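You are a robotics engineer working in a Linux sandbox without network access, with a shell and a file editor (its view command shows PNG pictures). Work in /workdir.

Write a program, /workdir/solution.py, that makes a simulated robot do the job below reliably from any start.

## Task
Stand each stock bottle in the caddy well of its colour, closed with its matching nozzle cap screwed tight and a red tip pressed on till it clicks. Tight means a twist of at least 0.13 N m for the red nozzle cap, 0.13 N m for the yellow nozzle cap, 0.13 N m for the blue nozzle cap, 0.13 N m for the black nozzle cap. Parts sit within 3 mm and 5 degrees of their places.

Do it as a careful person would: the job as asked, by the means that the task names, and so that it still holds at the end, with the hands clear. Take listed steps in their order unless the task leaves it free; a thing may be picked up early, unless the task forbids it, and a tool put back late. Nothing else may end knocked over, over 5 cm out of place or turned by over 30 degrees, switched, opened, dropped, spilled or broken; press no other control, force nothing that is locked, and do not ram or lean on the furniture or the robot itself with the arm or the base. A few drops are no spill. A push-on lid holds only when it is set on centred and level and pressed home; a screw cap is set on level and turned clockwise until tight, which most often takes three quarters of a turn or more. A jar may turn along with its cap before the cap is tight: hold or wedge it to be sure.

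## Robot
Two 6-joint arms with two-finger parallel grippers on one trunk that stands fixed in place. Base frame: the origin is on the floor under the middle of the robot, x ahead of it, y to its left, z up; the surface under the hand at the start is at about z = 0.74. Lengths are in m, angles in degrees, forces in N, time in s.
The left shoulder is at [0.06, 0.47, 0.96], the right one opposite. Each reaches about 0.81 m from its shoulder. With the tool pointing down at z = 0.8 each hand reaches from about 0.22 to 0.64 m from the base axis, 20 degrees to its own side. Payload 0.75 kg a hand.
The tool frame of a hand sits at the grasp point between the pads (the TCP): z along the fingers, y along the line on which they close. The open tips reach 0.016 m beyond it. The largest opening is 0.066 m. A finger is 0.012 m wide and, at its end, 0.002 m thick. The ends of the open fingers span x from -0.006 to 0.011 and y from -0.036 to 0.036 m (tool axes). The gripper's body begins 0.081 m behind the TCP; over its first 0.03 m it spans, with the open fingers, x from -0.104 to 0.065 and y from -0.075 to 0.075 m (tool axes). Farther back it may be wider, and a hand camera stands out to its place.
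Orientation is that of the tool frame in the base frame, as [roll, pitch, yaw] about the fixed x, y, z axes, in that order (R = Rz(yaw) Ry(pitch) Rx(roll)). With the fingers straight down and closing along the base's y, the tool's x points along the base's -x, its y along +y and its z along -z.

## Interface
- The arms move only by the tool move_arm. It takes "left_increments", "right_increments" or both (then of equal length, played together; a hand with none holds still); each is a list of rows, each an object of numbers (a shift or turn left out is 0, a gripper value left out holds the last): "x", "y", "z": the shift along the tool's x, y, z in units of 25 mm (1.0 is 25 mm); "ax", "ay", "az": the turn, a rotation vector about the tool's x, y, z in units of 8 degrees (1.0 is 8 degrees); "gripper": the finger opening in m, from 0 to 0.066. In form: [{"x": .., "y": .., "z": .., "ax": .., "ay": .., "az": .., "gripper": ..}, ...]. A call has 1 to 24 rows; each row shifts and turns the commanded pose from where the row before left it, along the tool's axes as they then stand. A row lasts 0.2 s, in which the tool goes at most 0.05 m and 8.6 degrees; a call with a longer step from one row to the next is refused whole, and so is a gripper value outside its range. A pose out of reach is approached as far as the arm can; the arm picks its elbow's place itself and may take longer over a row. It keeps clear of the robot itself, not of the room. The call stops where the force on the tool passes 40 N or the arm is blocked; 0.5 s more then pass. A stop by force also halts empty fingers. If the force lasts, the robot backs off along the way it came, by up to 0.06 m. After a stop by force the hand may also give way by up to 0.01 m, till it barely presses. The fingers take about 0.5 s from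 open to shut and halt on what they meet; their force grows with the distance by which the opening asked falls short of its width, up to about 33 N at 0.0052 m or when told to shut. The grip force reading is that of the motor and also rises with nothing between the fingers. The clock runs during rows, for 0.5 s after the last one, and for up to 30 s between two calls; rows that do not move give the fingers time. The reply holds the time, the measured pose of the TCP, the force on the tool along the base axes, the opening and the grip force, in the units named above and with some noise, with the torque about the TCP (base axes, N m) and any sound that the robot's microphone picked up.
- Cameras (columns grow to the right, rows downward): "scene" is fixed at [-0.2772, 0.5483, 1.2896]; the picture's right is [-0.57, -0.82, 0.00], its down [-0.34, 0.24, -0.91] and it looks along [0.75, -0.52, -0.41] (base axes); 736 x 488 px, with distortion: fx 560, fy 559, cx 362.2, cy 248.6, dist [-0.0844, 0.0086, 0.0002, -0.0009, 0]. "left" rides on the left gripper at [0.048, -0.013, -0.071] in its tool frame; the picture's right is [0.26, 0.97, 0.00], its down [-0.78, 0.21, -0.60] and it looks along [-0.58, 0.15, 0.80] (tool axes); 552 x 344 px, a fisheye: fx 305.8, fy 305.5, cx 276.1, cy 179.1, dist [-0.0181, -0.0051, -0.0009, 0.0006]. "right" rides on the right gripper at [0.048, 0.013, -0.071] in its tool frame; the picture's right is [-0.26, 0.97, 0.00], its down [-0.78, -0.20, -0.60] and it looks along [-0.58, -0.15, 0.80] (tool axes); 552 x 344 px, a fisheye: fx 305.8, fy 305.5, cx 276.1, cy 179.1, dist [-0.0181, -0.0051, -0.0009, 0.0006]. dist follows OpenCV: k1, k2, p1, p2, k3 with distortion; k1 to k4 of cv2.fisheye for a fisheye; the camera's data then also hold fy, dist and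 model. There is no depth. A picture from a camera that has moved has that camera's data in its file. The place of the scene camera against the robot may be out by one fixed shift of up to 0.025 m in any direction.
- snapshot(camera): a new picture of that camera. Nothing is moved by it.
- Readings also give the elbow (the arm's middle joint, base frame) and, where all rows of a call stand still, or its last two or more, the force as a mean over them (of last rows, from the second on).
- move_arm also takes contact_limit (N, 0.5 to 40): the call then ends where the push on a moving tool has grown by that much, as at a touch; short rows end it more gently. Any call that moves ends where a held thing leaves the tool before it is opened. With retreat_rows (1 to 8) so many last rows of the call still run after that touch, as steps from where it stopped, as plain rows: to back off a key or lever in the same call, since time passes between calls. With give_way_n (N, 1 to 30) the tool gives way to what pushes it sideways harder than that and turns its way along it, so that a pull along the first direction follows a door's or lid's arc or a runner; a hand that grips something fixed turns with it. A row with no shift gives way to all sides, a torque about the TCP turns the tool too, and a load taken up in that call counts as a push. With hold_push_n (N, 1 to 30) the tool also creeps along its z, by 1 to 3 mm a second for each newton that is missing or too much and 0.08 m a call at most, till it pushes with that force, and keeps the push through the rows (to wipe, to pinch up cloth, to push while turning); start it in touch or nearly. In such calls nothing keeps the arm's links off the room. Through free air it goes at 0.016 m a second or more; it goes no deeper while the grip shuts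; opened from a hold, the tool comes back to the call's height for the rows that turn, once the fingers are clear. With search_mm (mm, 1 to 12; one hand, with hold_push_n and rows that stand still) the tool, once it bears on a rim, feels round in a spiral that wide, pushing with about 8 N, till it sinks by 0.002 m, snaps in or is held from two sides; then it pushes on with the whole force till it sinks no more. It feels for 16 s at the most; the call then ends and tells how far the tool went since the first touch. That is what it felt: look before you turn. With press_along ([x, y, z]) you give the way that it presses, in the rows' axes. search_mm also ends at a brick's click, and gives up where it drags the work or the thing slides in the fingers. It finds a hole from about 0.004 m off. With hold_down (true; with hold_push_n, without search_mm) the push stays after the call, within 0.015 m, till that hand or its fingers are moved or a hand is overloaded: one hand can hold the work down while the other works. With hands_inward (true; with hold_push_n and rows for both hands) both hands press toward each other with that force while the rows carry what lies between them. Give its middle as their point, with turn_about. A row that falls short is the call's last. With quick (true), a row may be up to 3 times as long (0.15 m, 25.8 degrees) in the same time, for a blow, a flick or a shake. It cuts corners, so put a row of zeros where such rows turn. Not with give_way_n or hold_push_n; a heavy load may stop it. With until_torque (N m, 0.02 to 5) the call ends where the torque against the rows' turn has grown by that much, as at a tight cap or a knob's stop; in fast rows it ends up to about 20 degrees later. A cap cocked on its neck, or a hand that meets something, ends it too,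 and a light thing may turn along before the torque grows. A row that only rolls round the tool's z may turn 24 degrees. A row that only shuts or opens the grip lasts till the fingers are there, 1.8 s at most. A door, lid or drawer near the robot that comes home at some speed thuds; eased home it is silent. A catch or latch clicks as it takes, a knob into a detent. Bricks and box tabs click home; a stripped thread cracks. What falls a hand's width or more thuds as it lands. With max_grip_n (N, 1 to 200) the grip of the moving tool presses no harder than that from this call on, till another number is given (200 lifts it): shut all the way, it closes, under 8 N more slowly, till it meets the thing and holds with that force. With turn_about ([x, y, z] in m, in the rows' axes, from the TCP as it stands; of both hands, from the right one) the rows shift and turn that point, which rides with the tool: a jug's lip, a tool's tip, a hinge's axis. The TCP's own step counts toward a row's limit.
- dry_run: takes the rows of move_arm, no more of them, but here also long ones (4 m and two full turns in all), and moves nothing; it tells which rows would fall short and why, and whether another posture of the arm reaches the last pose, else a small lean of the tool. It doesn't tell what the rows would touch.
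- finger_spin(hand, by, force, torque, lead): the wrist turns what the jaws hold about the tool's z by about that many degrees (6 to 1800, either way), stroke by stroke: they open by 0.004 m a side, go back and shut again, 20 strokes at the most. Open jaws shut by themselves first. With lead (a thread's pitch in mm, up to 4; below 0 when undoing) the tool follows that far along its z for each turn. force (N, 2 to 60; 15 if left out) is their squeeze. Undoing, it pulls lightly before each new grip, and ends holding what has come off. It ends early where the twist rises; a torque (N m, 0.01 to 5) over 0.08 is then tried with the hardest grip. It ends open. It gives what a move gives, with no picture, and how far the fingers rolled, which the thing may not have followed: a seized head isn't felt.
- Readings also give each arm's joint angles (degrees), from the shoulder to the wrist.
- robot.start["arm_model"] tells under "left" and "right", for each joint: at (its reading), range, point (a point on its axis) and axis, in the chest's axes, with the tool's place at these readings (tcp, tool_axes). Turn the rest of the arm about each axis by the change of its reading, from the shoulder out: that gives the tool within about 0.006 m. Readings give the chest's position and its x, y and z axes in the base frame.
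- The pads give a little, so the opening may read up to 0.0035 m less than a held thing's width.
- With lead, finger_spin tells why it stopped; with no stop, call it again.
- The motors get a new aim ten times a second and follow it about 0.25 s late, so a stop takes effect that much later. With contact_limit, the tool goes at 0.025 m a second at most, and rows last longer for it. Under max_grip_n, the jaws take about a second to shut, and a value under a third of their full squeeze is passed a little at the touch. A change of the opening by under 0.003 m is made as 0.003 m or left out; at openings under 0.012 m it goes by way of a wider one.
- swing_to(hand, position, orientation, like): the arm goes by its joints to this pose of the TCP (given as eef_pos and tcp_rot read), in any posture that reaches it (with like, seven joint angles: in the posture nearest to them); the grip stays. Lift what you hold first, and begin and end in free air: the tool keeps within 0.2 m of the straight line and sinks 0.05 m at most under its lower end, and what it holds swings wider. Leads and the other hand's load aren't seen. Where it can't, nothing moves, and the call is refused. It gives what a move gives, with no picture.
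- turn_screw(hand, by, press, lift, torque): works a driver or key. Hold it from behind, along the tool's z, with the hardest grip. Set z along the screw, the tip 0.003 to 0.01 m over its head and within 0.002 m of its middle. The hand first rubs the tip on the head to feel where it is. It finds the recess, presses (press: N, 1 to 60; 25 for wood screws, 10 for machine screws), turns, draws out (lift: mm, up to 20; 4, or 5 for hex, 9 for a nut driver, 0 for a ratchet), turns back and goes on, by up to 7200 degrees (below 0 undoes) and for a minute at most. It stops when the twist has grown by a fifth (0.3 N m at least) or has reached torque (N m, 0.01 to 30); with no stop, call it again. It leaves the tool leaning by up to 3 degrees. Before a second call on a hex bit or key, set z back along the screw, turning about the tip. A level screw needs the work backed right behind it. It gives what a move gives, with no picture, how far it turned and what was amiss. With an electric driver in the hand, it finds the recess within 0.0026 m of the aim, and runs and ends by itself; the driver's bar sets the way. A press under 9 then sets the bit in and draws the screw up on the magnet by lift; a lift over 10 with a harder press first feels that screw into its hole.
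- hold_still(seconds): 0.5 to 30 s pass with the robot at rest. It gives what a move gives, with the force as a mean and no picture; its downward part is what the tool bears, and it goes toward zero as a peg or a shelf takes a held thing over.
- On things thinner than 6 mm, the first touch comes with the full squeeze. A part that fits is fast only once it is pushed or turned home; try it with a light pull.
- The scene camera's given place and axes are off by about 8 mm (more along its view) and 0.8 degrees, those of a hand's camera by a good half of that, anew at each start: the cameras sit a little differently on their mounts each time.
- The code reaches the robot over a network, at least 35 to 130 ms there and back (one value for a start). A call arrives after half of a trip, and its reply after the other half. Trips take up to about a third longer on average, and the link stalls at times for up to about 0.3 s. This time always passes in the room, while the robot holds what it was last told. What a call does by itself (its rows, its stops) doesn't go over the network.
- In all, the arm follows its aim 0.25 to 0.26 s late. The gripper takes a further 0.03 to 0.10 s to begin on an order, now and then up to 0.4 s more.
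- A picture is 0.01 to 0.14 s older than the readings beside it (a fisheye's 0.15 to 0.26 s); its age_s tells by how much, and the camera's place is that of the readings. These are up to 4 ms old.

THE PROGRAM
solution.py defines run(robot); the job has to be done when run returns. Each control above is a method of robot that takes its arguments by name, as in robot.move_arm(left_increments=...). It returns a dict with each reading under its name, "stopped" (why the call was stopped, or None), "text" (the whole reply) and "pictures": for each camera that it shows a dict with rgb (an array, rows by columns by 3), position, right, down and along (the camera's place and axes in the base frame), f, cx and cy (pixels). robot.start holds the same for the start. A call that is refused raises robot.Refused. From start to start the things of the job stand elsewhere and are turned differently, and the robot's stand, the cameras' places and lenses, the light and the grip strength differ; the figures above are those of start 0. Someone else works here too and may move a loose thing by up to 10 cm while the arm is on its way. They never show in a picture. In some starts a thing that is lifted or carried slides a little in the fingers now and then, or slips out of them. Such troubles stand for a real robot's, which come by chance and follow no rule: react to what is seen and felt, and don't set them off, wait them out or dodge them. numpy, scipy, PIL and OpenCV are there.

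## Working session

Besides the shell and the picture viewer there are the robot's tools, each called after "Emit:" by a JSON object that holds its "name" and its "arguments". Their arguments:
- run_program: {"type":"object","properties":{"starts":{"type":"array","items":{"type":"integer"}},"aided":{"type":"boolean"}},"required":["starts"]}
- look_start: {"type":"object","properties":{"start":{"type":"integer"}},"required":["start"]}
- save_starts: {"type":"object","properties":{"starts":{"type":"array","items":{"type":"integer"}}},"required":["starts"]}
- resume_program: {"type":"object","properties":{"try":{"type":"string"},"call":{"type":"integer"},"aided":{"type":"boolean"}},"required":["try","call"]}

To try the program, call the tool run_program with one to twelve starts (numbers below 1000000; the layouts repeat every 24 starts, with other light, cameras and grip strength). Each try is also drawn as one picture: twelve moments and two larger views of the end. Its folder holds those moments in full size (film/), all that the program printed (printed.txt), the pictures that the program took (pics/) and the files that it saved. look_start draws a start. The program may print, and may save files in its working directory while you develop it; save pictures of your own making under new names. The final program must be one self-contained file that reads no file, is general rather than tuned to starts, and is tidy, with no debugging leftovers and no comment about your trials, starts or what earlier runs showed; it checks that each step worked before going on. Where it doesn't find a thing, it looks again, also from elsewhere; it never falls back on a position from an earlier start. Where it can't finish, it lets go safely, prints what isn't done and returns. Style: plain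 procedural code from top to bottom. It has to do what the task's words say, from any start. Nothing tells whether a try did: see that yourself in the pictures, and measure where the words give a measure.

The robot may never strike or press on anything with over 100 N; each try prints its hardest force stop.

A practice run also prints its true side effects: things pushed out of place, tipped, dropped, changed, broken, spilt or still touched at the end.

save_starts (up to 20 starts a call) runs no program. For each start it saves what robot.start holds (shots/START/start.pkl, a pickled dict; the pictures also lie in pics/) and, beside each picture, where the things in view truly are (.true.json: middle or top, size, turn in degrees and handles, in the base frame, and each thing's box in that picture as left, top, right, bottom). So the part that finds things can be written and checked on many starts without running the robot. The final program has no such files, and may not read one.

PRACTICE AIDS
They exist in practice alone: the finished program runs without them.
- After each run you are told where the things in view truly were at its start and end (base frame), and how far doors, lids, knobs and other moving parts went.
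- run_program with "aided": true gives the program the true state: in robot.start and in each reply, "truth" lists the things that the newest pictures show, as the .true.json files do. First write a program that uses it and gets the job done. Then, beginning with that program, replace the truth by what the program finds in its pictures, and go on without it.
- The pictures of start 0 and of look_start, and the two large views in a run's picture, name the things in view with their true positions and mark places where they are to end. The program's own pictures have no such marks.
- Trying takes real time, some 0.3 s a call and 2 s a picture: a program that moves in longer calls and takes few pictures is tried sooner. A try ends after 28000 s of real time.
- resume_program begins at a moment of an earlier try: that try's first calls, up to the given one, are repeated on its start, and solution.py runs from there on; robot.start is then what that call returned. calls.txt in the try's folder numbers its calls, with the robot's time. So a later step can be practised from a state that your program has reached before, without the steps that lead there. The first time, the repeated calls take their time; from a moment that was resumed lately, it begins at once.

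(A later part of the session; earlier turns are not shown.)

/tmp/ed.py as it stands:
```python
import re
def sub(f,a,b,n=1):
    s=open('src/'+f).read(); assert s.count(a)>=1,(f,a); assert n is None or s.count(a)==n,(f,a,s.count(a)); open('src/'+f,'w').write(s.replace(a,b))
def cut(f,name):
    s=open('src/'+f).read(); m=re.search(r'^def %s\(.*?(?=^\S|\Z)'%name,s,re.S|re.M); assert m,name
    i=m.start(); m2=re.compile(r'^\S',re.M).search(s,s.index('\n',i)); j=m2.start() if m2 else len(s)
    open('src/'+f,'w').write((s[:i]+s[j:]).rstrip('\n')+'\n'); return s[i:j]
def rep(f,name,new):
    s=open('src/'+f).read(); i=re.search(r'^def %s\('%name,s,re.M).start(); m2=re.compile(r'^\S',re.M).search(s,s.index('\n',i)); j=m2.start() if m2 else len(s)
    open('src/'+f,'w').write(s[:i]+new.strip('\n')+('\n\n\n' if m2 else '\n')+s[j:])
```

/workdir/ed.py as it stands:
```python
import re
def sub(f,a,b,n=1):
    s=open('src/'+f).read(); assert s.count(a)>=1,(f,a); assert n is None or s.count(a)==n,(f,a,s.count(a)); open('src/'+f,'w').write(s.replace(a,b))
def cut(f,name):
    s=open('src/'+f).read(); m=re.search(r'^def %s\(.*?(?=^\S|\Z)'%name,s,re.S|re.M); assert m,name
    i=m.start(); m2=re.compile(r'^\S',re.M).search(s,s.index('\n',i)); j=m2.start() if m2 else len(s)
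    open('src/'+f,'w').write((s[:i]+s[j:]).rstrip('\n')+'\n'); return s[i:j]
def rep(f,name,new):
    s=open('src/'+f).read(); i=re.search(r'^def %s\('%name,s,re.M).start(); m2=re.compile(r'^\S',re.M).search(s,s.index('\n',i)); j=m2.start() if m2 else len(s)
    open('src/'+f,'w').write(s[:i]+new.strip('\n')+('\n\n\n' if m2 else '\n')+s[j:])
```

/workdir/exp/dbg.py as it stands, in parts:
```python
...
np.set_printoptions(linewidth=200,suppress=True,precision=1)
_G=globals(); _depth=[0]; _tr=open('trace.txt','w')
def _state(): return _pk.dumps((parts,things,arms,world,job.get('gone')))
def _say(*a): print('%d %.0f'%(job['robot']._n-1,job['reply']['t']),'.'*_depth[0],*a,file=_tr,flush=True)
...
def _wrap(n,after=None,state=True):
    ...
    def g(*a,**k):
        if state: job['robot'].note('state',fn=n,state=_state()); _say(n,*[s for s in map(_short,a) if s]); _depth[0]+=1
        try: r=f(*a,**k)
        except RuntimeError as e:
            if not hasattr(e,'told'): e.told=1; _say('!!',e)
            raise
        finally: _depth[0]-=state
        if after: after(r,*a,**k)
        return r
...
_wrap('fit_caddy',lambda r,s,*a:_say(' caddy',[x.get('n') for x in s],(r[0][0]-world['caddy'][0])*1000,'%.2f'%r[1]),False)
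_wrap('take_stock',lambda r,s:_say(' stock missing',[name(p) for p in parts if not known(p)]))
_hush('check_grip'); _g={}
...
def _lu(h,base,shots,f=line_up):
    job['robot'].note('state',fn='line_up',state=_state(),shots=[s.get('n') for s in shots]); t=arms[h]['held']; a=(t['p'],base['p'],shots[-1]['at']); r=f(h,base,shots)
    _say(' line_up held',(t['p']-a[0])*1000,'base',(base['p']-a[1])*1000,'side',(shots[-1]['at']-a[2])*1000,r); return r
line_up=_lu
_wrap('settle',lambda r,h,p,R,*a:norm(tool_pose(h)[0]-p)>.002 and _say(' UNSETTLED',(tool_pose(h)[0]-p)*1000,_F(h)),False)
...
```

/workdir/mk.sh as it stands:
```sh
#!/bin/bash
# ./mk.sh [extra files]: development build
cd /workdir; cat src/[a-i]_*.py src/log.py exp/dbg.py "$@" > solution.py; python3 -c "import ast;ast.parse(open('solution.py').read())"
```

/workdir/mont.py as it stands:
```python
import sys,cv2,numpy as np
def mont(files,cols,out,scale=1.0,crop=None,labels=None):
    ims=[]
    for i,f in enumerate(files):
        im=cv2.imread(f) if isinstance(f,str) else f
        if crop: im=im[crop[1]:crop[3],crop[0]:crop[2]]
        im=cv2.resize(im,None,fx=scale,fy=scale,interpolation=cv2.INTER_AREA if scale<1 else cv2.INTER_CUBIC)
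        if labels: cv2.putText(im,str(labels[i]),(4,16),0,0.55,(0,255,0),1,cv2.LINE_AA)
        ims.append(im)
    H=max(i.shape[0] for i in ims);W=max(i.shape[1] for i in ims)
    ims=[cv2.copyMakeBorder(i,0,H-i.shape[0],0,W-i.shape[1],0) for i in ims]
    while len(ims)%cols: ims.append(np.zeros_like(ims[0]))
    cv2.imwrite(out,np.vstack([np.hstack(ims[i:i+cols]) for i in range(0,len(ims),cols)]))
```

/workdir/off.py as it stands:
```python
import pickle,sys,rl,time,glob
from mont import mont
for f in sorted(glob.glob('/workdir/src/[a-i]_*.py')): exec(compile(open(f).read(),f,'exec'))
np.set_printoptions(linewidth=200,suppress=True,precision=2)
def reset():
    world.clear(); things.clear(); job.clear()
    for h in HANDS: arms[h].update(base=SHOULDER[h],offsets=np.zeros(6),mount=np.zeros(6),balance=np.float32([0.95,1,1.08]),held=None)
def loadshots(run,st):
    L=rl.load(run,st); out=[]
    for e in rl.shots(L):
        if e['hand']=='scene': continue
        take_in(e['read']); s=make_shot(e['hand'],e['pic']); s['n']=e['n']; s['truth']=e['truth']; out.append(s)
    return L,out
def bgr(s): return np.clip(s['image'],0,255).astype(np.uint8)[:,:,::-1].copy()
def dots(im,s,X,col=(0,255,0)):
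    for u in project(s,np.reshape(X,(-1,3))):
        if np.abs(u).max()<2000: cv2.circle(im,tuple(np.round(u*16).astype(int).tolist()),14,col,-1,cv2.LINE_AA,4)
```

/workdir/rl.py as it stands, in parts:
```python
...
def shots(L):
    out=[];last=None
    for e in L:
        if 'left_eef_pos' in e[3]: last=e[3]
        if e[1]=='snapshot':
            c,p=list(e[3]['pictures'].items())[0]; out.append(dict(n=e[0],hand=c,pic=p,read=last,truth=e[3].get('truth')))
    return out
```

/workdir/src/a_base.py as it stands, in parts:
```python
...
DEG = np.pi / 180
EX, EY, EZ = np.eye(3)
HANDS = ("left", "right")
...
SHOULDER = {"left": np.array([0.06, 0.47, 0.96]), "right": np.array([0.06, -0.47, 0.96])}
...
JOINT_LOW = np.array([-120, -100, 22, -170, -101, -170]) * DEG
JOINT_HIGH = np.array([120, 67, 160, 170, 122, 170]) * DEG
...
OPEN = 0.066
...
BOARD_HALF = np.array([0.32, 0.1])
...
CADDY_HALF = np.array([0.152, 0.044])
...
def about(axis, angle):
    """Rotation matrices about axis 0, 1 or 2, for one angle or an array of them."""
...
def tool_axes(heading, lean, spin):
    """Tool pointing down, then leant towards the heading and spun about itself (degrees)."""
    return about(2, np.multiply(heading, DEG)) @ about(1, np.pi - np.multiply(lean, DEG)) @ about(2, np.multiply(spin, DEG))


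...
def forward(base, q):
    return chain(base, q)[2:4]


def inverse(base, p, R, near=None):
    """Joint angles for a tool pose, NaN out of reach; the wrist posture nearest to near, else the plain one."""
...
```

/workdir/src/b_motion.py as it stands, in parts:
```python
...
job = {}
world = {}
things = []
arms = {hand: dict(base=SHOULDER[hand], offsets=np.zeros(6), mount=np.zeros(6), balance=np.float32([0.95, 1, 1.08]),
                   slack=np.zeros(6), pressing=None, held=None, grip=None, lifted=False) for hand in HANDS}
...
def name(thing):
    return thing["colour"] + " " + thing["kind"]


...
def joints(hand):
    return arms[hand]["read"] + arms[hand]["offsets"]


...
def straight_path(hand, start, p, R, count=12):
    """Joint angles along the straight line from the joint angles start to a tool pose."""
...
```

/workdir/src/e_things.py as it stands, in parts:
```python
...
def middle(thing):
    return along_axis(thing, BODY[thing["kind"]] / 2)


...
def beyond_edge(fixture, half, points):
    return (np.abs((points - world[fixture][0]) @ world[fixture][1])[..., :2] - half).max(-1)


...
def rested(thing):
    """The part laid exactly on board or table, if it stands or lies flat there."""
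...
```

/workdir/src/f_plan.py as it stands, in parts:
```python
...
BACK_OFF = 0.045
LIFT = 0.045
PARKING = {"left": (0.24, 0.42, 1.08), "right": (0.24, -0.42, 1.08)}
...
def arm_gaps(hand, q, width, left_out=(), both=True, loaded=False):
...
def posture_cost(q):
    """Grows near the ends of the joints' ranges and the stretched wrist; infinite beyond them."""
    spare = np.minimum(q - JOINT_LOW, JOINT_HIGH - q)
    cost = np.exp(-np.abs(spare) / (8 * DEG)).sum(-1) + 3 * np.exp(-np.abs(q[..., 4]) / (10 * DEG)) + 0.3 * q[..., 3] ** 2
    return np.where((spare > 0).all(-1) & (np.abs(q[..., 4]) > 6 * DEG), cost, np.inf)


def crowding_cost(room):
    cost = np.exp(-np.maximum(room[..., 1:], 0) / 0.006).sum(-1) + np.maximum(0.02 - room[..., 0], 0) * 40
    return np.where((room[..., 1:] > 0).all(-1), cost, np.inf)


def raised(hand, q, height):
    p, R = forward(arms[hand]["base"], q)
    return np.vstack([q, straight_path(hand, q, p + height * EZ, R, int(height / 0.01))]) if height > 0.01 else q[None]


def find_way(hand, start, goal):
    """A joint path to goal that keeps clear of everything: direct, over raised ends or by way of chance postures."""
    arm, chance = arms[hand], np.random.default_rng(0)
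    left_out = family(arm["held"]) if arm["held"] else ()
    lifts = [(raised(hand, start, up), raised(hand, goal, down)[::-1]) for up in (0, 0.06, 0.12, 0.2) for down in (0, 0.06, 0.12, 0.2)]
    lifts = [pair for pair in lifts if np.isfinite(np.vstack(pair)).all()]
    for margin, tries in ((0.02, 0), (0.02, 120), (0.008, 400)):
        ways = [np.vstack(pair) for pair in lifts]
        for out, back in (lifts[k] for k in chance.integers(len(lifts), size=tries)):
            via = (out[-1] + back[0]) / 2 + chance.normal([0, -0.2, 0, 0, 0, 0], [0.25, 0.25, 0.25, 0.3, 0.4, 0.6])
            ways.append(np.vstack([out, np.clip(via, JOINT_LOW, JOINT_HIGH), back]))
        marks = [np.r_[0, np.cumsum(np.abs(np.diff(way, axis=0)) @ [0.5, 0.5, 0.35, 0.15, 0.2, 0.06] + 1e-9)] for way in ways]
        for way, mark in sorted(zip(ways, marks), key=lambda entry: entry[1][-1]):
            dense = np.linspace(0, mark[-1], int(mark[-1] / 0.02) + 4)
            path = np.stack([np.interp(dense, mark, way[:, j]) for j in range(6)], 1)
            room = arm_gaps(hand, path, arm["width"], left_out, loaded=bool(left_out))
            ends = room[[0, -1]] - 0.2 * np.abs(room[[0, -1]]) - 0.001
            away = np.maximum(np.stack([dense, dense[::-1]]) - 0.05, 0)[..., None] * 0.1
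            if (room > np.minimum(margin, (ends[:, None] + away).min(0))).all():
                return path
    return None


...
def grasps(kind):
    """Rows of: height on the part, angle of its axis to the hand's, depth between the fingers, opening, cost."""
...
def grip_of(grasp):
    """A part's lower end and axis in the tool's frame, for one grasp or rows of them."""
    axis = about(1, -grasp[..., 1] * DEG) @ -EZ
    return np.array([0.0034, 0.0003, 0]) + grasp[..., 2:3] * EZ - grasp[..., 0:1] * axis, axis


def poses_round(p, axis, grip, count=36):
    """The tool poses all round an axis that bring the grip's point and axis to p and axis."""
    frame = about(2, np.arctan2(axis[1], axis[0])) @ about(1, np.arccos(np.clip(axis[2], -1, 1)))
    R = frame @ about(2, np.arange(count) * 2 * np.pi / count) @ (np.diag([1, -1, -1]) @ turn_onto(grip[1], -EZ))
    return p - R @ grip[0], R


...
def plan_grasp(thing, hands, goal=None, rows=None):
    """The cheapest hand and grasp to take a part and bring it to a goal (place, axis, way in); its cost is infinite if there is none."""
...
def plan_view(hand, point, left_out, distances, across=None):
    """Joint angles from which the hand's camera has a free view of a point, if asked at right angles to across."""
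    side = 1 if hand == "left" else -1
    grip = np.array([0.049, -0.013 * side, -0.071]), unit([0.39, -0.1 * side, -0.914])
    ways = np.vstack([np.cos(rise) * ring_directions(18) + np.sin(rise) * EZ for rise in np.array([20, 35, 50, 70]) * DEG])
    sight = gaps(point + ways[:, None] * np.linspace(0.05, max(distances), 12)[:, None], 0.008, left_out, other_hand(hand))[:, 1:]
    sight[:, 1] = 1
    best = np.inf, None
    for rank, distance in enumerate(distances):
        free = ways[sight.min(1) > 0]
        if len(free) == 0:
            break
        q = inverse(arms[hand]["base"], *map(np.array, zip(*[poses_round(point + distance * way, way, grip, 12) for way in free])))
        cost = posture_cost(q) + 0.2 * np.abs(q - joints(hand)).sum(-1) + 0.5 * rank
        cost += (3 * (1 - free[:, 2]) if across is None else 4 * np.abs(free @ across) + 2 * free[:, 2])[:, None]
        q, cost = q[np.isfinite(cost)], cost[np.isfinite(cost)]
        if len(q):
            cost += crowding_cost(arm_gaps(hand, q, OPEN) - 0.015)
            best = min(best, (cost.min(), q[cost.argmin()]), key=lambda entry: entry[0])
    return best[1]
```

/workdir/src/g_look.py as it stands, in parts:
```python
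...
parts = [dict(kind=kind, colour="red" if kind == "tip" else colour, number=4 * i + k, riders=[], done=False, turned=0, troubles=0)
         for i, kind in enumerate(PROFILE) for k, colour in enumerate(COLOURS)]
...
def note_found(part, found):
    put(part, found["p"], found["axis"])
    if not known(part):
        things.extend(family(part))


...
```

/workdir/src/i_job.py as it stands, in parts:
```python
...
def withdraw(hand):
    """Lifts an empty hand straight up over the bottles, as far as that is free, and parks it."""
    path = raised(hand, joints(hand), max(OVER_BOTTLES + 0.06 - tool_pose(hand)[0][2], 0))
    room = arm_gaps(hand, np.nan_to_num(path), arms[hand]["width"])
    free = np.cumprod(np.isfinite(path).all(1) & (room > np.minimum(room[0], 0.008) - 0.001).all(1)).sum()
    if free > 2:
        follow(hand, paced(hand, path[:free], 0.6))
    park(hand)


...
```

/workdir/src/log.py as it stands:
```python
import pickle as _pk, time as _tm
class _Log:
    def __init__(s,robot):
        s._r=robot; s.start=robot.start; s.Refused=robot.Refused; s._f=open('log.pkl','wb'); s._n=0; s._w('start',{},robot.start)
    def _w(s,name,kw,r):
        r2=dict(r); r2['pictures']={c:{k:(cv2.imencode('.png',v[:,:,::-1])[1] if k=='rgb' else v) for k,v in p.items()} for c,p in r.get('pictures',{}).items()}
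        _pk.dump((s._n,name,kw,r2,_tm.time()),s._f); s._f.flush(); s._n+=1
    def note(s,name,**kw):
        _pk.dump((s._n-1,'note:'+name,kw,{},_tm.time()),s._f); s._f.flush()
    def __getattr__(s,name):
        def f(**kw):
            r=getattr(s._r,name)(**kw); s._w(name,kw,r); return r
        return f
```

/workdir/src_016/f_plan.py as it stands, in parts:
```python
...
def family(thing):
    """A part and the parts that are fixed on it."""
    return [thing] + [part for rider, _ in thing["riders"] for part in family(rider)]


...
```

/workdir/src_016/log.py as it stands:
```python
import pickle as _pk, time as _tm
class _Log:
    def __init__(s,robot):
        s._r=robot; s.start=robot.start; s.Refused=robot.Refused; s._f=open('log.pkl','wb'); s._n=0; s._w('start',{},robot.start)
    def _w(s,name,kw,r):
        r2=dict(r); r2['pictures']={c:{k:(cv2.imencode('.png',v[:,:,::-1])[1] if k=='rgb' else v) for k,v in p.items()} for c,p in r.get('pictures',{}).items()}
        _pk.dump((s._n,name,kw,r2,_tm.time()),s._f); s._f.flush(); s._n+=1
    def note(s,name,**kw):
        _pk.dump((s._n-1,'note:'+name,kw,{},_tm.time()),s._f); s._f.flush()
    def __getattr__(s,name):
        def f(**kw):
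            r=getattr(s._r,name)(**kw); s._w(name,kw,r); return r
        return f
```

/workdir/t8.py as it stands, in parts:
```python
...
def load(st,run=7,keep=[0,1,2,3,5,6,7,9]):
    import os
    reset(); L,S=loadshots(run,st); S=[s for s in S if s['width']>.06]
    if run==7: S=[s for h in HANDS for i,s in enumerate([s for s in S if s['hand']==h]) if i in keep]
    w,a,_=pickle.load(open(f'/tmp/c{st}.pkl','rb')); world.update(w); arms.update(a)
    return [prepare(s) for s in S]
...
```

```bash
cd /workdir; cat > /tmp/e1.py <<'EOF'
from ed import *
sub('f_plan.py','''            cost += crowding_cost(arm_gaps(hand, q, OPEN) - 0.015)
''','''            cost += crowding_cost(arm_gaps(hand, q, OPEN) - 0.015)
            cost += 2 * (arm_gaps(hand, 0.85 * q + 0.15 * joints(hand), OPEN).min(-1) < 0.02)
''')
rep('f_plan.py','raised','''
def raised(hand, q, height):
    """The joint path straight up by that height, or as far as the arm gets."""
    p, R = forward(arms[hand]["base"], q)
    path = straight_path(hand, q, p + height * EZ, R, int(height / 0.01) + 1)
    return np.vstack([q, path[np.cumprod(((path > JOINT_LOW) & (path < JOINT_HIGH)).all(1)) > 0]])


def keeps_clear(hand, way, marks, margin):
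    """The way as a dense joint path if it keeps the margin, less near ends that have less room; else None."""
    arm = arms[hand]
    left_out = family(arm["held"]) if arm["held"] else ()
    for spacing in (0.12, 0.02):
        dense = np.linspace(0, marks[-1], int(marks[-1] / spacing) + 4)
        path = np.stack([np.interp(dense, marks, way[:, j]) for j in range(6)], 1)
        room = arm_gaps(hand, path, arm["width"], left_out, loaded=bool(left_out))
        ends = room[[0, -1]] - 0.2 * np.abs(room[[0, -1]]) - 0.001
        away = np.maximum(np.stack([dense, dense[::-1]]) - 0.05, 0)[..., None] * 0.1
        if (room <= np.minimum(margin, (ends[:, None] + away).min(0))).any():
            return None
    return path
''')
rep('f_plan.py','find_way','''
def find_way(hand, start, goal):
    """A joint path to goal that keeps clear of everything: direct, over raised ends or by way of chance postures."""
    chance, heights = np.random.default_rng(0), (0, 0.06, 0.12, 0.2)
    lifts = [(raised(hand, start, up), raised(hand, goal, down)[::-1]) for up in heights for down in heights]
    for margin, tries in ((0.02, 0), (0.02, 120), (0.008, 400)):
        ways = [np.vstack(pair) for pair in lifts]
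        for out, back in (lifts[k] for k in chance.integers(len(lifts), size=tries)):
            via = (out[-1] + back[0]) / 2 + chance.normal([0, -0.2, 0, 0, 0, 0], [0.25, 0.25, 0.25, 0.3, 0.4, 0.6])
            ways.append(np.vstack([out, np.clip(via, JOINT_LOW, JOINT_HIGH), back]))
        marks = [np.r_[0, np.cumsum(np.abs(np.diff(way, axis=0)) @ [0.5, 0.5, 0.35, 0.15, 0.2, 0.06] + 1e-9)] for way in ways]
        for way, mark in sorted(zip(ways, marks), key=lambda entry: entry[1][-1]):
            path = keeps_clear(hand, way, mark, margin)
            if path is not None:
                return path
    return None
''')
sub('i_job.py','''    room = arm_gaps(hand, np.nan_to_num(path), arms[hand]["width"])
    free = np.cumprod(np.isfinite(path).all(1) & (room > np.minimum(room[0], 0.008) - 0.001).all(1)).sum()
''','''    room = arm_gaps(hand, path, arms[hand]["width"])
    free = np.cumprod((room > np.minimum(room[0], 0.008) - 0.001).all(1)).sum()
''')
EOF
./py /tmp/e1.py; cat > /tmp/t.py <<'EOF'
from off import *
reset(); w,a,_=pickle.load(open(f'/tmp/c58.pkl','rb')); world.update(w); job['gone']=[]
for t in pickle.load(open(f'/tmp/th58.pkl','rb')): note_found(parts[t['number']],rested(t))
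for h in HANDS: arms[h].update(read=inverse(SHOULDER[h],np.array(PARKING[h]),tool_axes(0,0,0)),width=OPEN,lifted=False)
print(world['caddy'][0],world['caddy'][1][:,0],world['board'][0])
for t in things: 
    p=plan_grasp(t,HANDS); print(name(t),middle(t)*1000,t['axis'],round(p['cost'],1),p.get('hand'),p.get('grasp'))
EOF
./py /tmp/t.py; ls shots/10/pics
```

```text
[ 0.54 -0.01  0.8 ] [ 0.01 -1.    0.  ] [ 0.51 -0.01  0.75]
red bottle [579.61 304.22 808.  ] [0. 0. 1.] 0.2 left [  0.13 -20.     0.01   0.07   0.2 ]
yellow bottle [411.4  294.84 808.  ] [0. 0. 1.] 0.2 left [ 0.13 40.    0.01  0.07  0.  ]
blue bottle [554.94 191.28 808.  ] [0. 0. 1.] 0.2 left [  0.13 -20.     0.01   0.07   0.2 ]
black bottle [422.82 170.4  808.  ] [0. 0. 1.] 0.2 left [  0.13 -20.     0.01   0.07   0.2 ]
red cap [ 370.73 -305.16  747.5 ] [0. 0. 1.] 1.0 right [0.01 0.   0.01 0.05 0.  ]
yellow cap [ 355.54 -218.    747.5 ] [0. 0. 1.] 0.9 right [0.01 0.   0.01 0.05 0.  ]
blue cap [ 457.75 -287.21  756.5 ] [0. 0. 1.] 1.1 right [0.01 0.   0.01 0.05 0.  ]
black cap [ 581.37 -246.74  756.5 ] [0. 0. 1.] 1.6 right [0.01 0.   0.01 0.05 0.  ]
red tip [384.6  -22.95 746.54] [-0.6  -0.8  -0.05] 2.6 right [ 0.01 66.    0.01  0.02  0.86]
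red tip [469.03   3.99 755.54] [ 0.33 -0.94 -0.05] 5.9 left [   0.01 -100.      0.01    0.02    2.12]
red tip [416.     7.37 755.54] [ 0.74  0.67 -0.05] 2.5 left [  0.01 -75.     0.01   0.02   0.52]
red tip [621.87 117.35 746.54] [-0.31  0.95 -0.05] inf None None
000_left.json
000_left.png
000_left.true.json
000_right.json
000_right.png
000_right.true.json
000_scene.json
000_scene.png
000_scene.true.json
```

```bash
cd /workdir; cat >> /tmp/t.py <<'EOF'
tip=things[-1]
for lo in ([],[0],[2],[0,2]):
    keep=list(things); things[:]=[t for t in things if t['number'] not in lo]; job['gone']=lo
    p=plan_grasp(tip,HANDS); print(lo,round(p['cost'],1),p.get('hand'),p.get('grasp'), p.get('R'))
    if 'hand' in p:
        q=inverse(arms[p['hand']]['base'],p['p'],p['R']); print(q/DEG,posture_cost(q),arm_gaps(p['hand'],q,p['grasp'][3],[tip])*1000)
    things[:]=keep
EOF
./py /tmp/t.py | tail -14; diff <(sed -n '/^def grasps/,/^def grip_of/p' src_016/f_plan.py) <(sed -n '/^def grasps/,/^def grip_of/p' src/f_plan.py)
```

```text
blue bottle [554.94 191.28 808.  ] [0. 0. 1.] 0.2 left [  0.13 -20.     0.01   0.07   0.2 ]
black bottle [422.82 170.4  808.  ] [0. 0. 1.] 0.2 left [  0.13 -20.     0.01   0.07   0.2 ]
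red cap [ 370.73 -305.16  747.5 ] [0. 0. 1.] 1.0 right [0.01 0.   0.01 0.05 0.  ]
yellow cap [ 355.54 -218.    747.5 ] [0. 0. 1.] 0.9 right [0.01 0.   0.01 0.05 0.  ]
blue cap [ 457.75 -287.21  756.5 ] [0. 0. 1.] 1.1 right [0.01 0.   0.01 0.05 0.  ]
black cap [ 581.37 -246.74  756.5 ] [0. 0. 1.] 1.6 right [0.01 0.   0.01 0.05 0.  ]
red tip [384.6  -22.95 746.54] [-0.6  -0.8  -0.05] 2.6 right [ 0.01 66.    0.01  0.02  0.86]
red tip [469.03   3.99 755.54] [ 0.33 -0.94 -0.05] 5.9 left [   0.01 -100.      0.01    0.02    2.12]
red tip [416.     7.37 755.54] [ 0.74  0.67 -0.05] 2.5 left [  0.01 -75.     0.01   0.02   0.52]
red tip [621.87 117.35 746.54] [-0.31  0.95 -0.05] inf None None
[] inf None None None
[0] inf None None None
[2] inf None None None
[0, 2] inf None None None
```

View /workdir/shots/10/pics/000_scene.png

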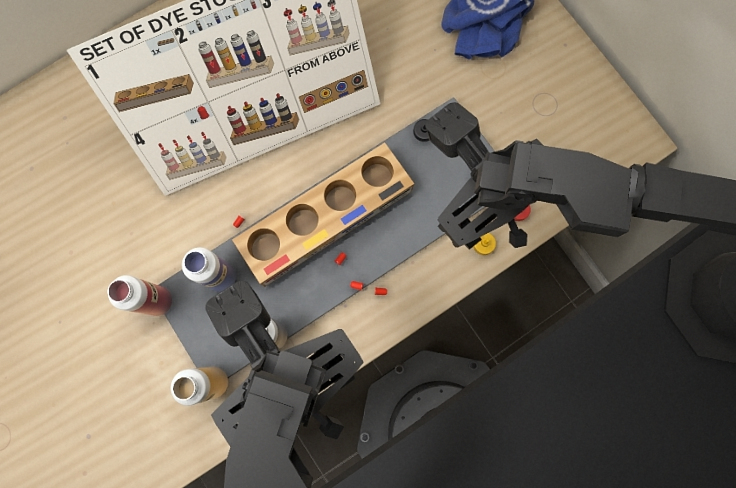

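```bash
cd /workdir; cat > /tmp/t.py <<'EOF'
from off import *
reset(); w,a,_=pickle.load(open(f'/tmp/c58.pkl','rb')); world.update(w); job['gone']=[0,1,2,3]
for t in pickle.load(open(f'/tmp/th58.pkl','rb')): note_found(parts[t['number']],rested(t))
for h in HANDS: arms[h].update(read=inverse(SHOULDER[h],np.array(PARKING[h]),tool_axes(0,0,0)),width=OPEN,lifted=False)
tip=things[-1]; things[:]=things[4:]
print(beyond_edge('board',BOARD_HALF,middle(tip)),beyond_edge('caddy',CADDY_HALF,middle(tip)),world['board'])
rows=grasps('tip'); out=[]
for hand in HANDS:
  for row in rows:
    p,R=poses_round(tip['p'],tip['axis'],grip_of(row)); q=inverse(arms[hand]['base'],p,R)
    ok=np.isfinite(posture_cost(q))
    if ok.any():
        g=arm_gaps(hand,q[ok],row[3],[tip],False); k=g[:,1:].min(1).argmax()
        st=[np.isfinite(posture_cost(inverse(arms[hand]['base'],x,R[ok][k],q[ok][k]))) for x in (p[ok][k]+LIFT*EZ,p[ok][k]-BACK_OFF*R[ok][k][:,2])]
        out.append((g[k,1:].min(),hand,row[:4]*[1000,1,1000,1000],g[k,:5]*1000,q[ok][k]/DEG,R[ok][k][:,2],st))
for o in sorted(out,key=lambda o:-o[0])[:12]: print(*o[1:])
EOF
./py /tmp/t.py; diff src_016/f_plan.py src/f_plan.py | head -80
```

```text
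0.01673978657521795 0.034347359330466565 (array([ 0.51, -0.01,  0.75]), array([[ 0.01,  1.  , -0.  ],
       [-1.  ,  0.01,  0.  ],
       [ 0.  ,  0.  ,  1.  ]]))
left [ 11. -58.  12.  18.] [-16.46  81.23  -0.16  -1.4   -9.87] [ -24.04   64.84   47.78  -34.89   48.13 -112.53] [ 0.17 -0.54 -0.82] [np.True_, np.True_]
left [ 11. -58.  13.  18.] [-16.02  81.44   0.66  -0.58 -10.04] [ -24.     64.63   48.04  -34.93   48.1  -112.45] [ 0.17 -0.54 -0.82] [np.True_, np.True_]
left [ 11. -58.  14.  18.] [-15.57  81.66   1.48  -0.35 -10.21] [ -23.95   64.42   48.3   -34.97   48.08 -112.36] [ 0.17 -0.54 -0.82] [np.True_, np.True_]
left [ 11. -58.  15.  18.] [-15.13  81.87   2.3   -0.42 -10.38] [ -23.91   64.22   48.56  -35.01   48.06 -112.28] [ 0.17 -0.54 -0.82] [np.True_, np.True_]
left [11. 58. 12. 18.] [-16.04  80.69  -0.1   -1.23 -10.5 ] [-24.49  65.36  45.91 -34.08  49.    65.99] [ 0.17 -0.54 -0.82] [np.True_, np.True_]
left [11. 58. 13. 18.] [-15.59  80.92   0.72  -0.73 -10.67] [-24.45  65.14  46.19 -34.12  48.97  66.08] [ 0.17 -0.54 -0.82] [np.True_, np.True_]
left [11. 58. 14. 18.] [-15.15  81.14   1.54  -0.9  -10.83] [-24.41  64.93  46.46 -34.16  48.95  66.16] [ 0.17 -0.54 -0.82] [np.True_, np.True_]
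left [11. 58. 15. 18.] [-14.7   81.36   2.36  -0.93 -11.  ] [-24.37  64.72  46.73 -34.2   48.92  66.25] [ 0.17 -0.54 -0.82] [np.True_, np.True_]
left [ 11. -58.  12.  22.] [-16.46  81.23  -0.16  -1.92 -11.78] [ -24.04   64.84   47.78  -34.89   48.13 -112.53] [ 0.17 -0.54 -0.82] [np.True_, np.True_]
left [ 11. -50.  12.  18.] [-16.09  82.82  -0.36  -3.1  -11.82] [-22.3   63.3   55.01 -49.94  42.83 -97.87] [ 0.21 -0.65 -0.73] [np.True_, np.True_]
left [ 11. -58.  13.  22.] [-16.02  81.44   0.66  -2.09 -11.95] [ -24.     64.63   48.04  -34.93   48.1  -112.45] [ 0.17 -0.54 -0.82] [np.True_, np.True_]
left [ 11. -50.  13.  18.] [-15.65  83.02   0.37  -2.36 -12.02] [-22.25  63.1   55.27 -50.    42.83 -97.76] [ 0.21 -0.65 -0.73] [np.True_, np.True_]
15,23d14
< def family(thing):
<     """A part and the parts that are fixed on it."""
<     return [thing] + [part for rider, _ in thing["riders"] for part in family(rider)]
< 
< 
< def forget(thing):
<     things[:] = other_things(*family(thing))
< 
< 
84a76
>     """The joint path straight up by that height, or as far as the arm gets."""
86c78,79
<     return np.vstack([q, straight_path(hand, q, p + height * EZ, R, int(height / 0.01))]) if height else q[None]
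---
>     path = straight_path(hand, q, p + height * EZ, R, int(height / 0.01) + 1)
>     return np.vstack([q, path[np.cumprod(((path > JOINT_LOW) & (path < JOINT_HIGH)).all(1)) > 0]])
89,91c82,84
< def find_way(hand, goal):
<     """A joint path to goal that keeps clear of everything: direct, over raised ends or by way of chance postures."""
<     arm, start, chance = arms[hand], joints(hand), np.random.default_rng(0)
---
> def keeps_clear(hand, way, marks, margin):
>     """The way as a dense joint path if it keeps the margin, less near ends that have less room; else None."""
>     arm = arms[hand]
93,94c86,100
<     lifts = [(raised(hand, start, up), raised(hand, goal, down)[::-1]) for up in (0, 0.06, 0.12, 0.2) for down in (0, 0.06, 0.12, 0.2)]
<     lifts = [pair for pair in lifts if np.isfinite(np.vstack(pair)).all()]
---
>     for spacing in (0.12, 0.02):
>         dense = np.linspace(0, marks[-1], int(marks[-1] / spacing) + 4)
>         path = np.stack([np.interp(dense, marks, way[:, j]) for j in range(6)], 1)
>         room = arm_gaps(hand, path, arm["width"], left_out, loaded=bool(left_out))
>         ends = room[[0, -1]] - 0.2 * np.abs(room[[0, -1]]) - 0.001
>         away = np.maximum(np.stack([dense, dense[::-1]]) - 0.05, 0)[..., None] * 0.1
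>         if (room <= np.minimum(margin, (ends[:, None] + away).min(0))).any():
>             return None
>     return path
> 
> 
> def find_way(hand, start, goal):
>     """A joint path to goal that keeps clear of everything: direct, over raised ends or by way of chance postures."""
>     chance, heights = np.random.default_rng(0), (0, 0.06, 0.12, 0.2)
>     lifts = [(raised(hand, start, up), raised(hand, goal, down)[::-1]) for up in heights for down in heights]
102,107c108,109
<             dense = np.linspace(0, mark[-1], int(mark[-1] / 0.02) + 4)
<             path = np.stack([np.interp(dense, mark, way[:, j]) for j in range(6)], 1)
<             room = arm_gaps(hand, path, arm["width"], left_out, loaded=bool(left_out))
<             ends = room[[0, -1]] - 0.2 * np.abs(room[[0, -1]]) - 0.001
<             away = np.maximum(np.stack([dense, dense[::-1]]) - 0.05, 0)[..., None] * 0.1
<             if (room > np.minimum(margin, (ends[:, None] + away).min(0))).all():
---
>             path = keeps_clear(hand, way, mark, margin)
>             if path is not None:
112,118c114,115
< def check_hold(hand):
<     """Notices when the held part has left the fingers."""
<     arm = arms[hand]
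<     if arm["held"] and arm["width"] < 1.3 * RADIUS[arm["held"]["kind"]] - 0.002:
<         thing, arm["held"] = arm["held"], None
<         forget(thing)
<         raise RuntimeError(f"the {name(thing)} has slipped out of the fingers")
---
> def parking(hand):
>     return inverse(arms[hand]["base"], np.array(PARKING[hand]), tool_axes(0, 0, 0))
122,125c119,126
<     for _ in range(3):
<         if np.abs(joints(hand) - goal).max() < 3 * DEG:
<             return
<         path = find_way(hand, goal)
---
>     """Moves to the joint angles goal; where there is no way from here, by way of a place high up."""
>     base = arms[hand]["base"]
>     for _ in range(4):
>         path = find_way(hand, joints(hand), goal)
>         for via in (inverse(base, np.array(PARKING[hand]) * [1.6, 0.5, 1], tool_axes(0, 0, 0)), parking(hand)):
>             if path is None:
>                 legs = find_way(hand, joints(hand), via), find_way(hand, via, goal)
>                 path = None if any(leg is None for leg in legs) else np.vstack(legs)
127,132c128,132
```

```bash
cd /workdir; cat > /tmp/t.py <<'EOF'
from off import *
reset(); w,a,_=pickle.load(open(f'/tmp/c58.pkl','rb')); world.update(w); job['gone']=[0,1,2,3]
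for t in pickle.load(open(f'/tmp/th58.pkl','rb')): note_found(parts[t['number']],rested(t))
for h in HANDS: arms[h].update(read=inverse(SHOULDER[h],np.array(PARKING[h]),tool_axes(0,0,0)),width=OPEN,lifted=False)
tip0=things[-1]; things[:]=things[4:]
print(pickle.load(open('shots/10/start.pkl','rb'))['arm_model']['left'])
for lim in (67,70.5):
 JOINT_HIGH[1]=lim*DEG
 for skew in (-30,-15,0,15,30):
  ax=about(2,skew*DEG)@tip0['axis']; tip=dict(tip0,axis=ax,p=middle(tip0)-.01*ax); out=[]; hand='left'
  for row in np.array([(h,a,d,.018 if abs(skew)<20 else .024,0) for h in (.011,.016) for a in (40,45,50,58,66,75,-40,-45,-50,-58,-66,-75) for d in (.013,.015)]):
    p,R=poses_round(tip['p'],tip['axis'],grip_of(row),144); q=inverse(arms[hand]['base'],p,R)
    ok=np.isfinite(posture_cost(q))
    if ok.any():
        g=arm_gaps(hand,q[ok],row[3],[tip],False); k=g[:,1:].min(1).argmax()
        out.append((g[k,1:].min(),row[:4]*[1000,1,1000,1000],g[k,:5]*1000,(q[ok][k]/DEG).round(),R[ok][k][:,2]))
  for o in sorted(out,key=lambda o:-o[0])[:1]: print(lim,skew,*o[1:])
EOF
(./py /tmp/t.py > /tmp/d2.txt 2>&1 &); timeout 400 ./py t20.py 50 51; cat /tmp/d2.txt
```

```text
50 L2 done 4 sim 964 cpu 46 {'plan_grasp': 33, 'plan_station': 14, 'find_way': 9, 'looks': 56, 'plan_view': 3} 
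    blab:L130/-20=0 @315,-64 c:R8/0=1 blab:L90/-85=1 t:L11/-85=7 blab:R130/-20=0 
    redb:L130/-20=0 @315,-64 c:R8/0=1 redb:L90/-85=1 t:L11/100=6 redb:L130/-20=0 
    blub:L130/-20=0 @315,-64 c:R8/0=1 blub:L90/-85=1 t:L11/-100=11 blub:L130/-40=1 
    yelb:L70/-70=1 @315,-64 c:R8/40=5 yelb:L90/-85=1 t:R11/-66=3 yelb:L130/20=1
51 L3 done 4 sim 960 cpu 53 {'plan_grasp': 40, 'plan_station': 17, 'find_way': 9, 'looks': 56, 'plan_view': 3} 
    blab:L130/-20=0 @315,-94 c:R8/0=1 blab:L90/-85=1 t:R11/-100=7 blab:R130/-20=0 
    yelb:L130/-20=0 @315,-94 c:R8/0=1 yelb:L90/-85=1 t:L11/-75=4 yelb:L130/-40=0 
    redb:L130/-20=0 @315,-94 c:R8/0=1 redb:L90/-85=1 t:L11/-75=3 redb:L130/-20=0 
    blub:L130/-20=0 @315,-94 c:R8/20=5 blub:L90/-85=1 t:L11/85=6 blub:R130/20=1
{'at': [51.1, 12.73, 0.0, 75.2, 0.04, 93.29, 50.8], 'range': [[-175.0, 175.0], [-104.0, 70.0], [0.0, 0.0], [2.0, 178.0], [-175.0, 175.0], [-105.0, 126.0], [-175.0, 175.0]], 'point': [[0.06, 0.47, -0.048], [0.06, 0.47, 0.0], [0.06, 0.47, 0.0], [0.138, 0.3734, 0.2795], [0.2635, 0.2178, 0.2867], [0.3262, 0.14, 0.2903], [0.3248, 0.1417, 0.1856]], 'axis': [[0.0, 0.0, -1.0], [0.7782, 0.628, 0.0], [0.0, 0.0, 0.0], [0.7782, 0.628, 0.0], [-0.6276, 0.7777, -0.0361], [0.7783, 0.6279, -0.0006], [0.0139, -0.0162, 0.9998]], 'slides': [False, False, False, False, False, False, False], 'tcp': [0.3236, 0.1433, 0.0906], 'tool_axes': [[-0.9999, 0.0044, 0.0131], [0.0047, 0.9999, 0.0161], [-0.0131, 0.0162, -0.9998]]}
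67 -30 [ 16. -58.  15.  24.] [-24.56  79.25  -1.62  -2.74  -2.41] [-22.  67.  45. -41.  52. -74.] [ 0.13 -0.61 -0.78]
67 -15 [16. 45. 15. 18.] [-28.94  79.73   0.11  -3.89  -0.74] [-20.  66.  50. -57.  51. 103.] [ 0.13 -0.74 -0.66]
67 0 [16. 45. 15. 18.] [-24.67  80.34   0.18  -2.34  -5.3 ] [-20.  66.  52. -57.  50.  83.] [ 0.14 -0.73 -0.66]
67 15 [ 16. -50.  15.  18.] [-26.95  80.16  -2.09  -2.7   -2.61] [ -20.   66.   52.  -56.   51. -117.] [ 0.12 -0.73 -0.67]
67 30 [16. 50. 13. 24.] [-24.12  80.71  -6.62  -6.64  -6.86] [-19.  65.  57. -70.  48.  56.] [ 0.18 -0.8  -0.57]
70.5 -30 [ 16. -58.  15.  24.] [-28.84  76.9   -1.12  -2.24  -2.53] [-22.  69.  40. -39.  57. -77.] [ 0.09 -0.6  -0.79]
70.5 -15 [16. 45. 15. 18.] [-36.2   76.08   0.96  -2.54   0.5 ] [-19.  70.  43. -53.  57.  95.] [ 0.07 -0.74 -0.67]
70.5 0 [16. 45. 15. 18.] [-33.04  76.91  -0.59  -1.54  -1.72] [-19.  69.  45. -56.  56.  77.] [ 0.08 -0.75 -0.65]
70.5 15 [ 16. -58.  15.  18.] [-33.3   75.35  -1.67   1.22  -2.05] [ -20.   70.   39.  -44.   60. -131.] [ 0.04 -0.65 -0.76]
70.5 30 [16. 58. 15. 24.] [-38.72  76.2   -5.12   1.86  -4.75] [-19.  70.  44. -56.  57.  42.] [ 0.07 -0.76 -0.65]
```

```bash
cd /workdir; python3 - <<'EOF'
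s=open('exp/dbg.py').read()
s=s.replace("if not hasattr(e,'told'): e.told=1; _say('!!',e)","""if not hasattr(e,'told'):
                e.told=1; _say('!!',e); _nt[0]+=1
                if _nt[0]>=_MAXT: raise KeyError('too many troubles')""").replace("_depth=[0];","_depth=[0]; _nt=[0]; _MAXT=6;")
s=s.replace("a=(t['p'],base['p'],shots[-1]['at']); r=f(h,base,shots)","a=(t['p'],base['p'],shots[-1]['at']); _fp.clear(); r=f(h,base,shots); shots=max(_fp,key=lambda e:e[0])[2]")
s=s.replace("(shots[-1]['at']-a[2])*1000,r)","(shots[-1]['at']-a[2])*1000,r,[round(e[0]) for e in _fp])")
s=s.replace("line_up=_lu","line_up=_lu; _fp=[]\n_wrap('fit_pair',lambda r,*a:_fp.append(r),False)")
s=s.replace("_wrap('take_stock'","_wrap('absent',lambda r,p,s:r and _say(' ABSENT',name(p)),False)\n_wrap('take_stock'")
open('exp/dbg.py','w').write(s)
EOF
./mk.sh
```

```text
(no output)
```

Emit:
{"name": "run_program", "arguments": {"starts": [101,97,108,116], "aided": true}}

```text
start 101: the program ran to its end; ended at 2230 s after 1131 calls; force stops 0; side effects: sb red tip on the floor; sb blue on the floor; sb blue cap on the floor; picture: runs/017_start101/film.png
truly, at the start (base frame, m): bottle caddy middle [0.493, -0.015, 0.773], turned -90.0 degrees; red stock bottle middle [0.549, 0.265, 0.83], turned -10.0 degrees; yellow stock bottle middle [0.415, 0.301, 0.83], turned 61.0 degrees; blue stock bottle middle [0.505, 0.189, 0.83], turned -86.0 degrees; black stock bottle middle [0.371, 0.228, 0.83], turned 90.0 degrees; red nozzle cap middle [0.396, -0.303, 0.766], turned 18.0 degrees; red nozzle tip middle [0.416, 0.111, 0.755], turned 74.0 degrees; yellow nozzle cap middle [0.46, -0.303, 0.766], turned 119.0 degrees; red nozzle tip middle [0.369, 0.004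, 0.755], turned -30.0 degrees; blue nozzle cap middle [0.314, -0.257, 0.757], turned 159.0 degrees; red nozzle tip middle [0.366, 0.101, 0.755], turned -65.0 degrees; black nozzle cap middle [0.541, -0.232, 0.766], turned -41.0 degrees; red nozzle tip middle [0.334, -0.12, 0.746], turned 175.0 degrees; grey work board middle [0.455, -0.015, 0.744], turned -90.0 degrees; stock leaflet middle [0.732, 0.041, 0.873], turned -84.0 degrees
truly, at the end (base frame, m): bottle caddy middle [0.493, -0.015, 0.773], turned -90.0 degrees; red stock bottle middle [0.502, 0.097, 0.838], turned -24.0 degrees; yellow stock bottle middle [0.502, 0.022, 0.838], turned -59.0 degrees; blue stock bottle middle [0.362, -0.526, 0.026], turned 104.0 degrees; black stock bottle middle [0.501, -0.127, 0.838], turned -18.0 degrees; red nozzle cap middle [0.502, 0.097, 0.925], turned -7.0 degrees; yellow nozzle cap middle [0.502, 0.022, 0.925], turned -22.0 degrees; red nozzle tip middle [0.502, 0.097, 0.938], turned -119.0 degrees; red nozzle tip middle [0.501, -0.127, 0.938], turned 52.0 degrees; black nozzle cap middle [0.501, -0.127, 0.925], turned 87.0 degrees; red nozzle tip middle [0.502, 0.022, 0.938], turned -53.0 degrees
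Trouble: the blue bottle is not where it was.
Trouble: the red bottle is not where it was.
Trouble: the black bottle is not where it was.
Trouble: the yellow bottle is not where it was.
Not done: the blue bottle.
END t=2230 3 of 4

start 97: the program ran to its end; ended at 1483 s after 811 calls; force stops 1, the hardest at 47 N; side effects: sb yellow tip is still touched; picture: runs/017_start97/film.png
truly, at the start (base frame, m): bottle caddy middle [0.413, -0.133, 0.773], turned 2.0 degrees; red stock bottle middle [0.449, -0.001, 0.83], turned 33.0 degrees; yellow stock bottle middle [0.334, 0.25, 0.83], turned 12.0 degrees; blue stock bottle middle [0.483, 0.144, 0.83], turned 7.0 degrees; black stock bottle middle [0.308, 0.162, 0.83], turned 91.0 degrees; red nozzle cap middle [0.521, -0.342, 0.762], turned -96.0 degrees; red nozzle tip middle [0.308, -0.031, 0.755], turned -77.0 degrees; yellow nozzle cap middle [0.422, -0.319, 0.766], turned 8.0 degrees; red nozzle tip middle [0.284, 0.104, 0.746], turned -158.0 degrees; blue nozzle cap middle [0.286, -0.296, 0.761], turned 97.0 degrees; red nozzle tip middle [0.337, 0.024, 0.755], turned -32.0 degrees; black nozzle cap middle [0.499, -0.277, 0.766], turned -74.0 degrees; red nozzle tip middle [0.328, -0.219, 0.755], turned 34.0 degrees; grey work board middle [0.405, -0.065, 0.744], turned -90.0 degrees; stock leaflet middle [0.683, -0.03, 0.873], turned -89.0 degrees
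truly, at the end (base frame, m): bottle caddy middle [0.413, -0.133, 0.773], turned 2.0 degrees; red stock bottle middle [0.449, -0.001, 0.83], turned 33.0 degrees; yellow stock bottle middle [0.334, 0.25, 0.83], turned 12.0 degrees; blue stock bottle middle [0.364, -0.051, 0.83], turned -18.0 degrees; black stock bottle middle [0.526, -0.12, 0.838], turned 11.0 degrees; red nozzle cap middle [0.522, -0.343, 0.762], turned -94.0 degrees; red nozzle tip middle [0.25, 0.034, 0.746], turned -100.0 degrees; yellow nozzle cap middle [0.422, -0.319, 0.766], turned 8.0 degrees; red nozzle tip middle [0.405, 0.091, 0.794], turned -15.0 degrees; blue nozzle cap middle [0.364, -0.051, 0.917], turned 54.0 degrees; red nozzle tip middle [0.33, 0.039, 0.755], turned -8.0 degrees; black nozzle cap middle [0.526, -0.12, 0.925], turned 86.0 degrees; red nozzle tip middle [0.526, -0.12, 0.938], turned -153.0 degrees; grey work board middle [0.405, -0.065, 0.744], turned -90.0 degrees; stock leaflet middle [0.683, -0.03, 0.873], turned -89.0 degrees
Trouble: the tip has not clicked.
Trouble: the tip has not clicked.
Trouble: the tip has not clicked.
Trouble: the tip has not clicked.
Trouble: there is no way to put the red tip in its place.
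 RuntimeError(complaint)
RuntimeError: there is no place to put the red tip down

During handling of the above exception, another exception occurred:

Traceback (most recent call last):
  File "solution.py", line 2060, in run
    if 'RESUME' not in _G: _run(robot)
                           ~~~~^^^^^^^
  File "solution.py", line 1975, in run
    work(get_bearings())
    ~~~~^^^^^^^^^^^^^^^^
  File "solution.py", line 2009, in g
    try: r=f(*a,**k)
           ~^^^^^^^^
  File "solution.py", line 1953, in work
    free_hands()
    ~~~~~~~~~~^^
  File "solution.py", line 2009, in g
    try: r=f(*a,**k)
           ~^^^^^^^^
  File "solution.py", line 1932, in free_hands
    lay_aside(hand)
    ~~~~~~~~~^^^^^^
  File "solution.py", line 2013, in g
    if _nt[0]>=_MAXT: raise KeyError('too many troubles')
                      ^^^^^^^^^^^^^^^^^^^^^^^^^^^^^^^^^^^
KeyError: 'too many troubles'

END t=1483 1 of 4

start 108: the program ran to its end; ended at 1972 s after 1062 calls; force stops 0; side effects: none; picture: runs/017_start108/film.png
truly, at the start (base frame, m): bottle caddy middle [0.543, -0.115, 0.773], turned -90.0 degrees; red stock bottle middle [0.595, 0.309, 0.765], turned 0.0 degrees; yellow stock bottle middle [0.472, 0.193, 0.83], turned 51.0 degrees; blue stock bottle middle [0.662, 0.079, 0.808], turned 76.0 degrees; black stock bottle middle [0.449, 0.107, 0.83], turned 135.0 degrees; red nozzle cap middle [0.531, -0.333, 0.766], turned 87.0 degrees; red nozzle tip middle [0.448, -0.132, 0.755], turned 10.0 degrees; yellow nozzle cap middle [0.392, -0.367, 0.762], turned -41.0 degrees; red nozzle tip middle [0.379, -0.148, 0.746], turned 138.0 degrees; blue nozzle cap middle [0.46, -0.32, 0.766], turned 90.0 degrees; red nozzle tip middle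 [0.415, -0.09, 0.755], turned 98.0 degrees; black nozzle cap middle [0.529, -0.389, 0.766], turned -79.0 degrees; red nozzle tip middle [0.441, -0.264, 0.755], turned 29.0 degrees; grey work board middle [0.505, -0.115, 0.744], turned -90.0 degrees
truly, at the end (base frame, m): bottle caddy middle [0.543, -0.115, 0.773], turned -90.0 degrees; red stock bottle middle [0.552, -0.004, 0.838], turned -36.0 degrees; yellow stock bottle middle [0.551, -0.078, 0.838], turned 8.0 degrees; blue stock bottle middle [0.551, -0.151, 0.838], turned -48.0 degrees; black stock bottle middle [0.552, -0.227, 0.838], turned 81.0 degrees; red nozzle cap middle [0.552, -0.004, 0.925], turned 176.0 degrees; red nozzle tip middle [0.551, -0.078, 0.938], turned -112.0 degrees; yellow nozzle cap middle [0.551, -0.078, 0.925], turned -91.0 degrees; red nozzle tip middle [0.552, -0.004, 0.938], turned -103.0 degrees; blue nozzle cap middle [0.551, -0.151, 0.925], turned -19.0 degrees; red nozzle tip middle [0.551, -0.151, 0.938], turned 21.0 degrees; black nozzle cap middle [0.552, -0.227, 0.925], turned 131.0 degrees; red nozzle tip middle [0.552, -0.227, 0.938], turned -110.0 degrees
Trouble: the tip has not clicked.
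END t=1972 4 of 4

start 116: the program ran to its end; ended at 1941 s after 1035 calls; force stops 0; side effects: none; picture: runs/017_start116/film.png
truly, at the start (base frame, m): bottle caddy middle [0.443, -0.065, 0.773], turned -90.0 degrees; red stock bottle middle [0.455, 0.36, 0.766], turned 0.0 degrees; yellow stock bottle middle [0.402, 0.361, 0.766], turned 179.0 degrees; blue stock bottle middle [0.45, 0.178, 0.83], turned -100.0 degrees; black stock bottle middle [0.308, 0.167, 0.83], turned 44.0 degrees; red nozzle cap middle [0.289, -0.293, 0.762], turned -71.0 degrees; red nozzle tip middle [0.344, 0.086, 0.755], turned 82.0 degrees; yellow nozzle cap middle [0.442, -0.304, 0.766], turned 103.0 degrees; red nozzle tip middle [0.372, -0.018, 0.755], turned 64.0 degrees; blue nozzle cap middle [0.376, -0.36, 0.766], turned -171.0 degrees; red nozzle tip middle [0.298, -0.018, 0.751], turned 147.0 degrees; black nozzle cap middle [0.521, -0.353, 0.762], turned -142.0 degrees; red nozzle tip middle [0.311, -0.236, 0.755], turned -2.0 degrees; grey work board middle [0.405, -0.065, 0.744], turned -90.0 degrees; stock leaflet middle [0.694, -0.05, 0.873], turned -71.0 degrees
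truly, at the end (base frame, m): bottle caddy middle [0.443, -0.065, 0.773], turned -90.0 degrees; red stock bottle middle [0.452, 0.047, 0.838], turned -133.0 degrees; yellow stock bottle middle [0.451, -0.026, 0.838], turned 159.0 degrees; blue stock bottle middle [0.452, -0.103, 0.838], turned -116.0 degrees; black stock bottle middle [0.452, -0.177, 0.838], turned 12.0 degrees; red nozzle cap middle [0.452, 0.047, 0.925], turned -95.0 degrees; red nozzle tip middle [0.452, -0.103, 0.938], turned 158.0 degrees; yellow nozzle cap middle [0.451, -0.026, 0.925], turned 155.0 degrees; red nozzle tip middle [0.452, -0.177, 0.938], turned -42.0 degrees; blue nozzle cap middle [0.452, -0.103, 0.925], turned 120.0 degrees; red nozzle tip middle [0.452, 0.047, 0.938], turned -126.0 degrees; black nozzle cap middle [0.452, -0.177, 0.925], turned 147.0 degrees; red nozzle tip middle [0.451, -0.026, 0.938], turned 24.0 degrees
Trouble: the yellow cap does not sit on the neck.
END t=1941 4 of 4
```

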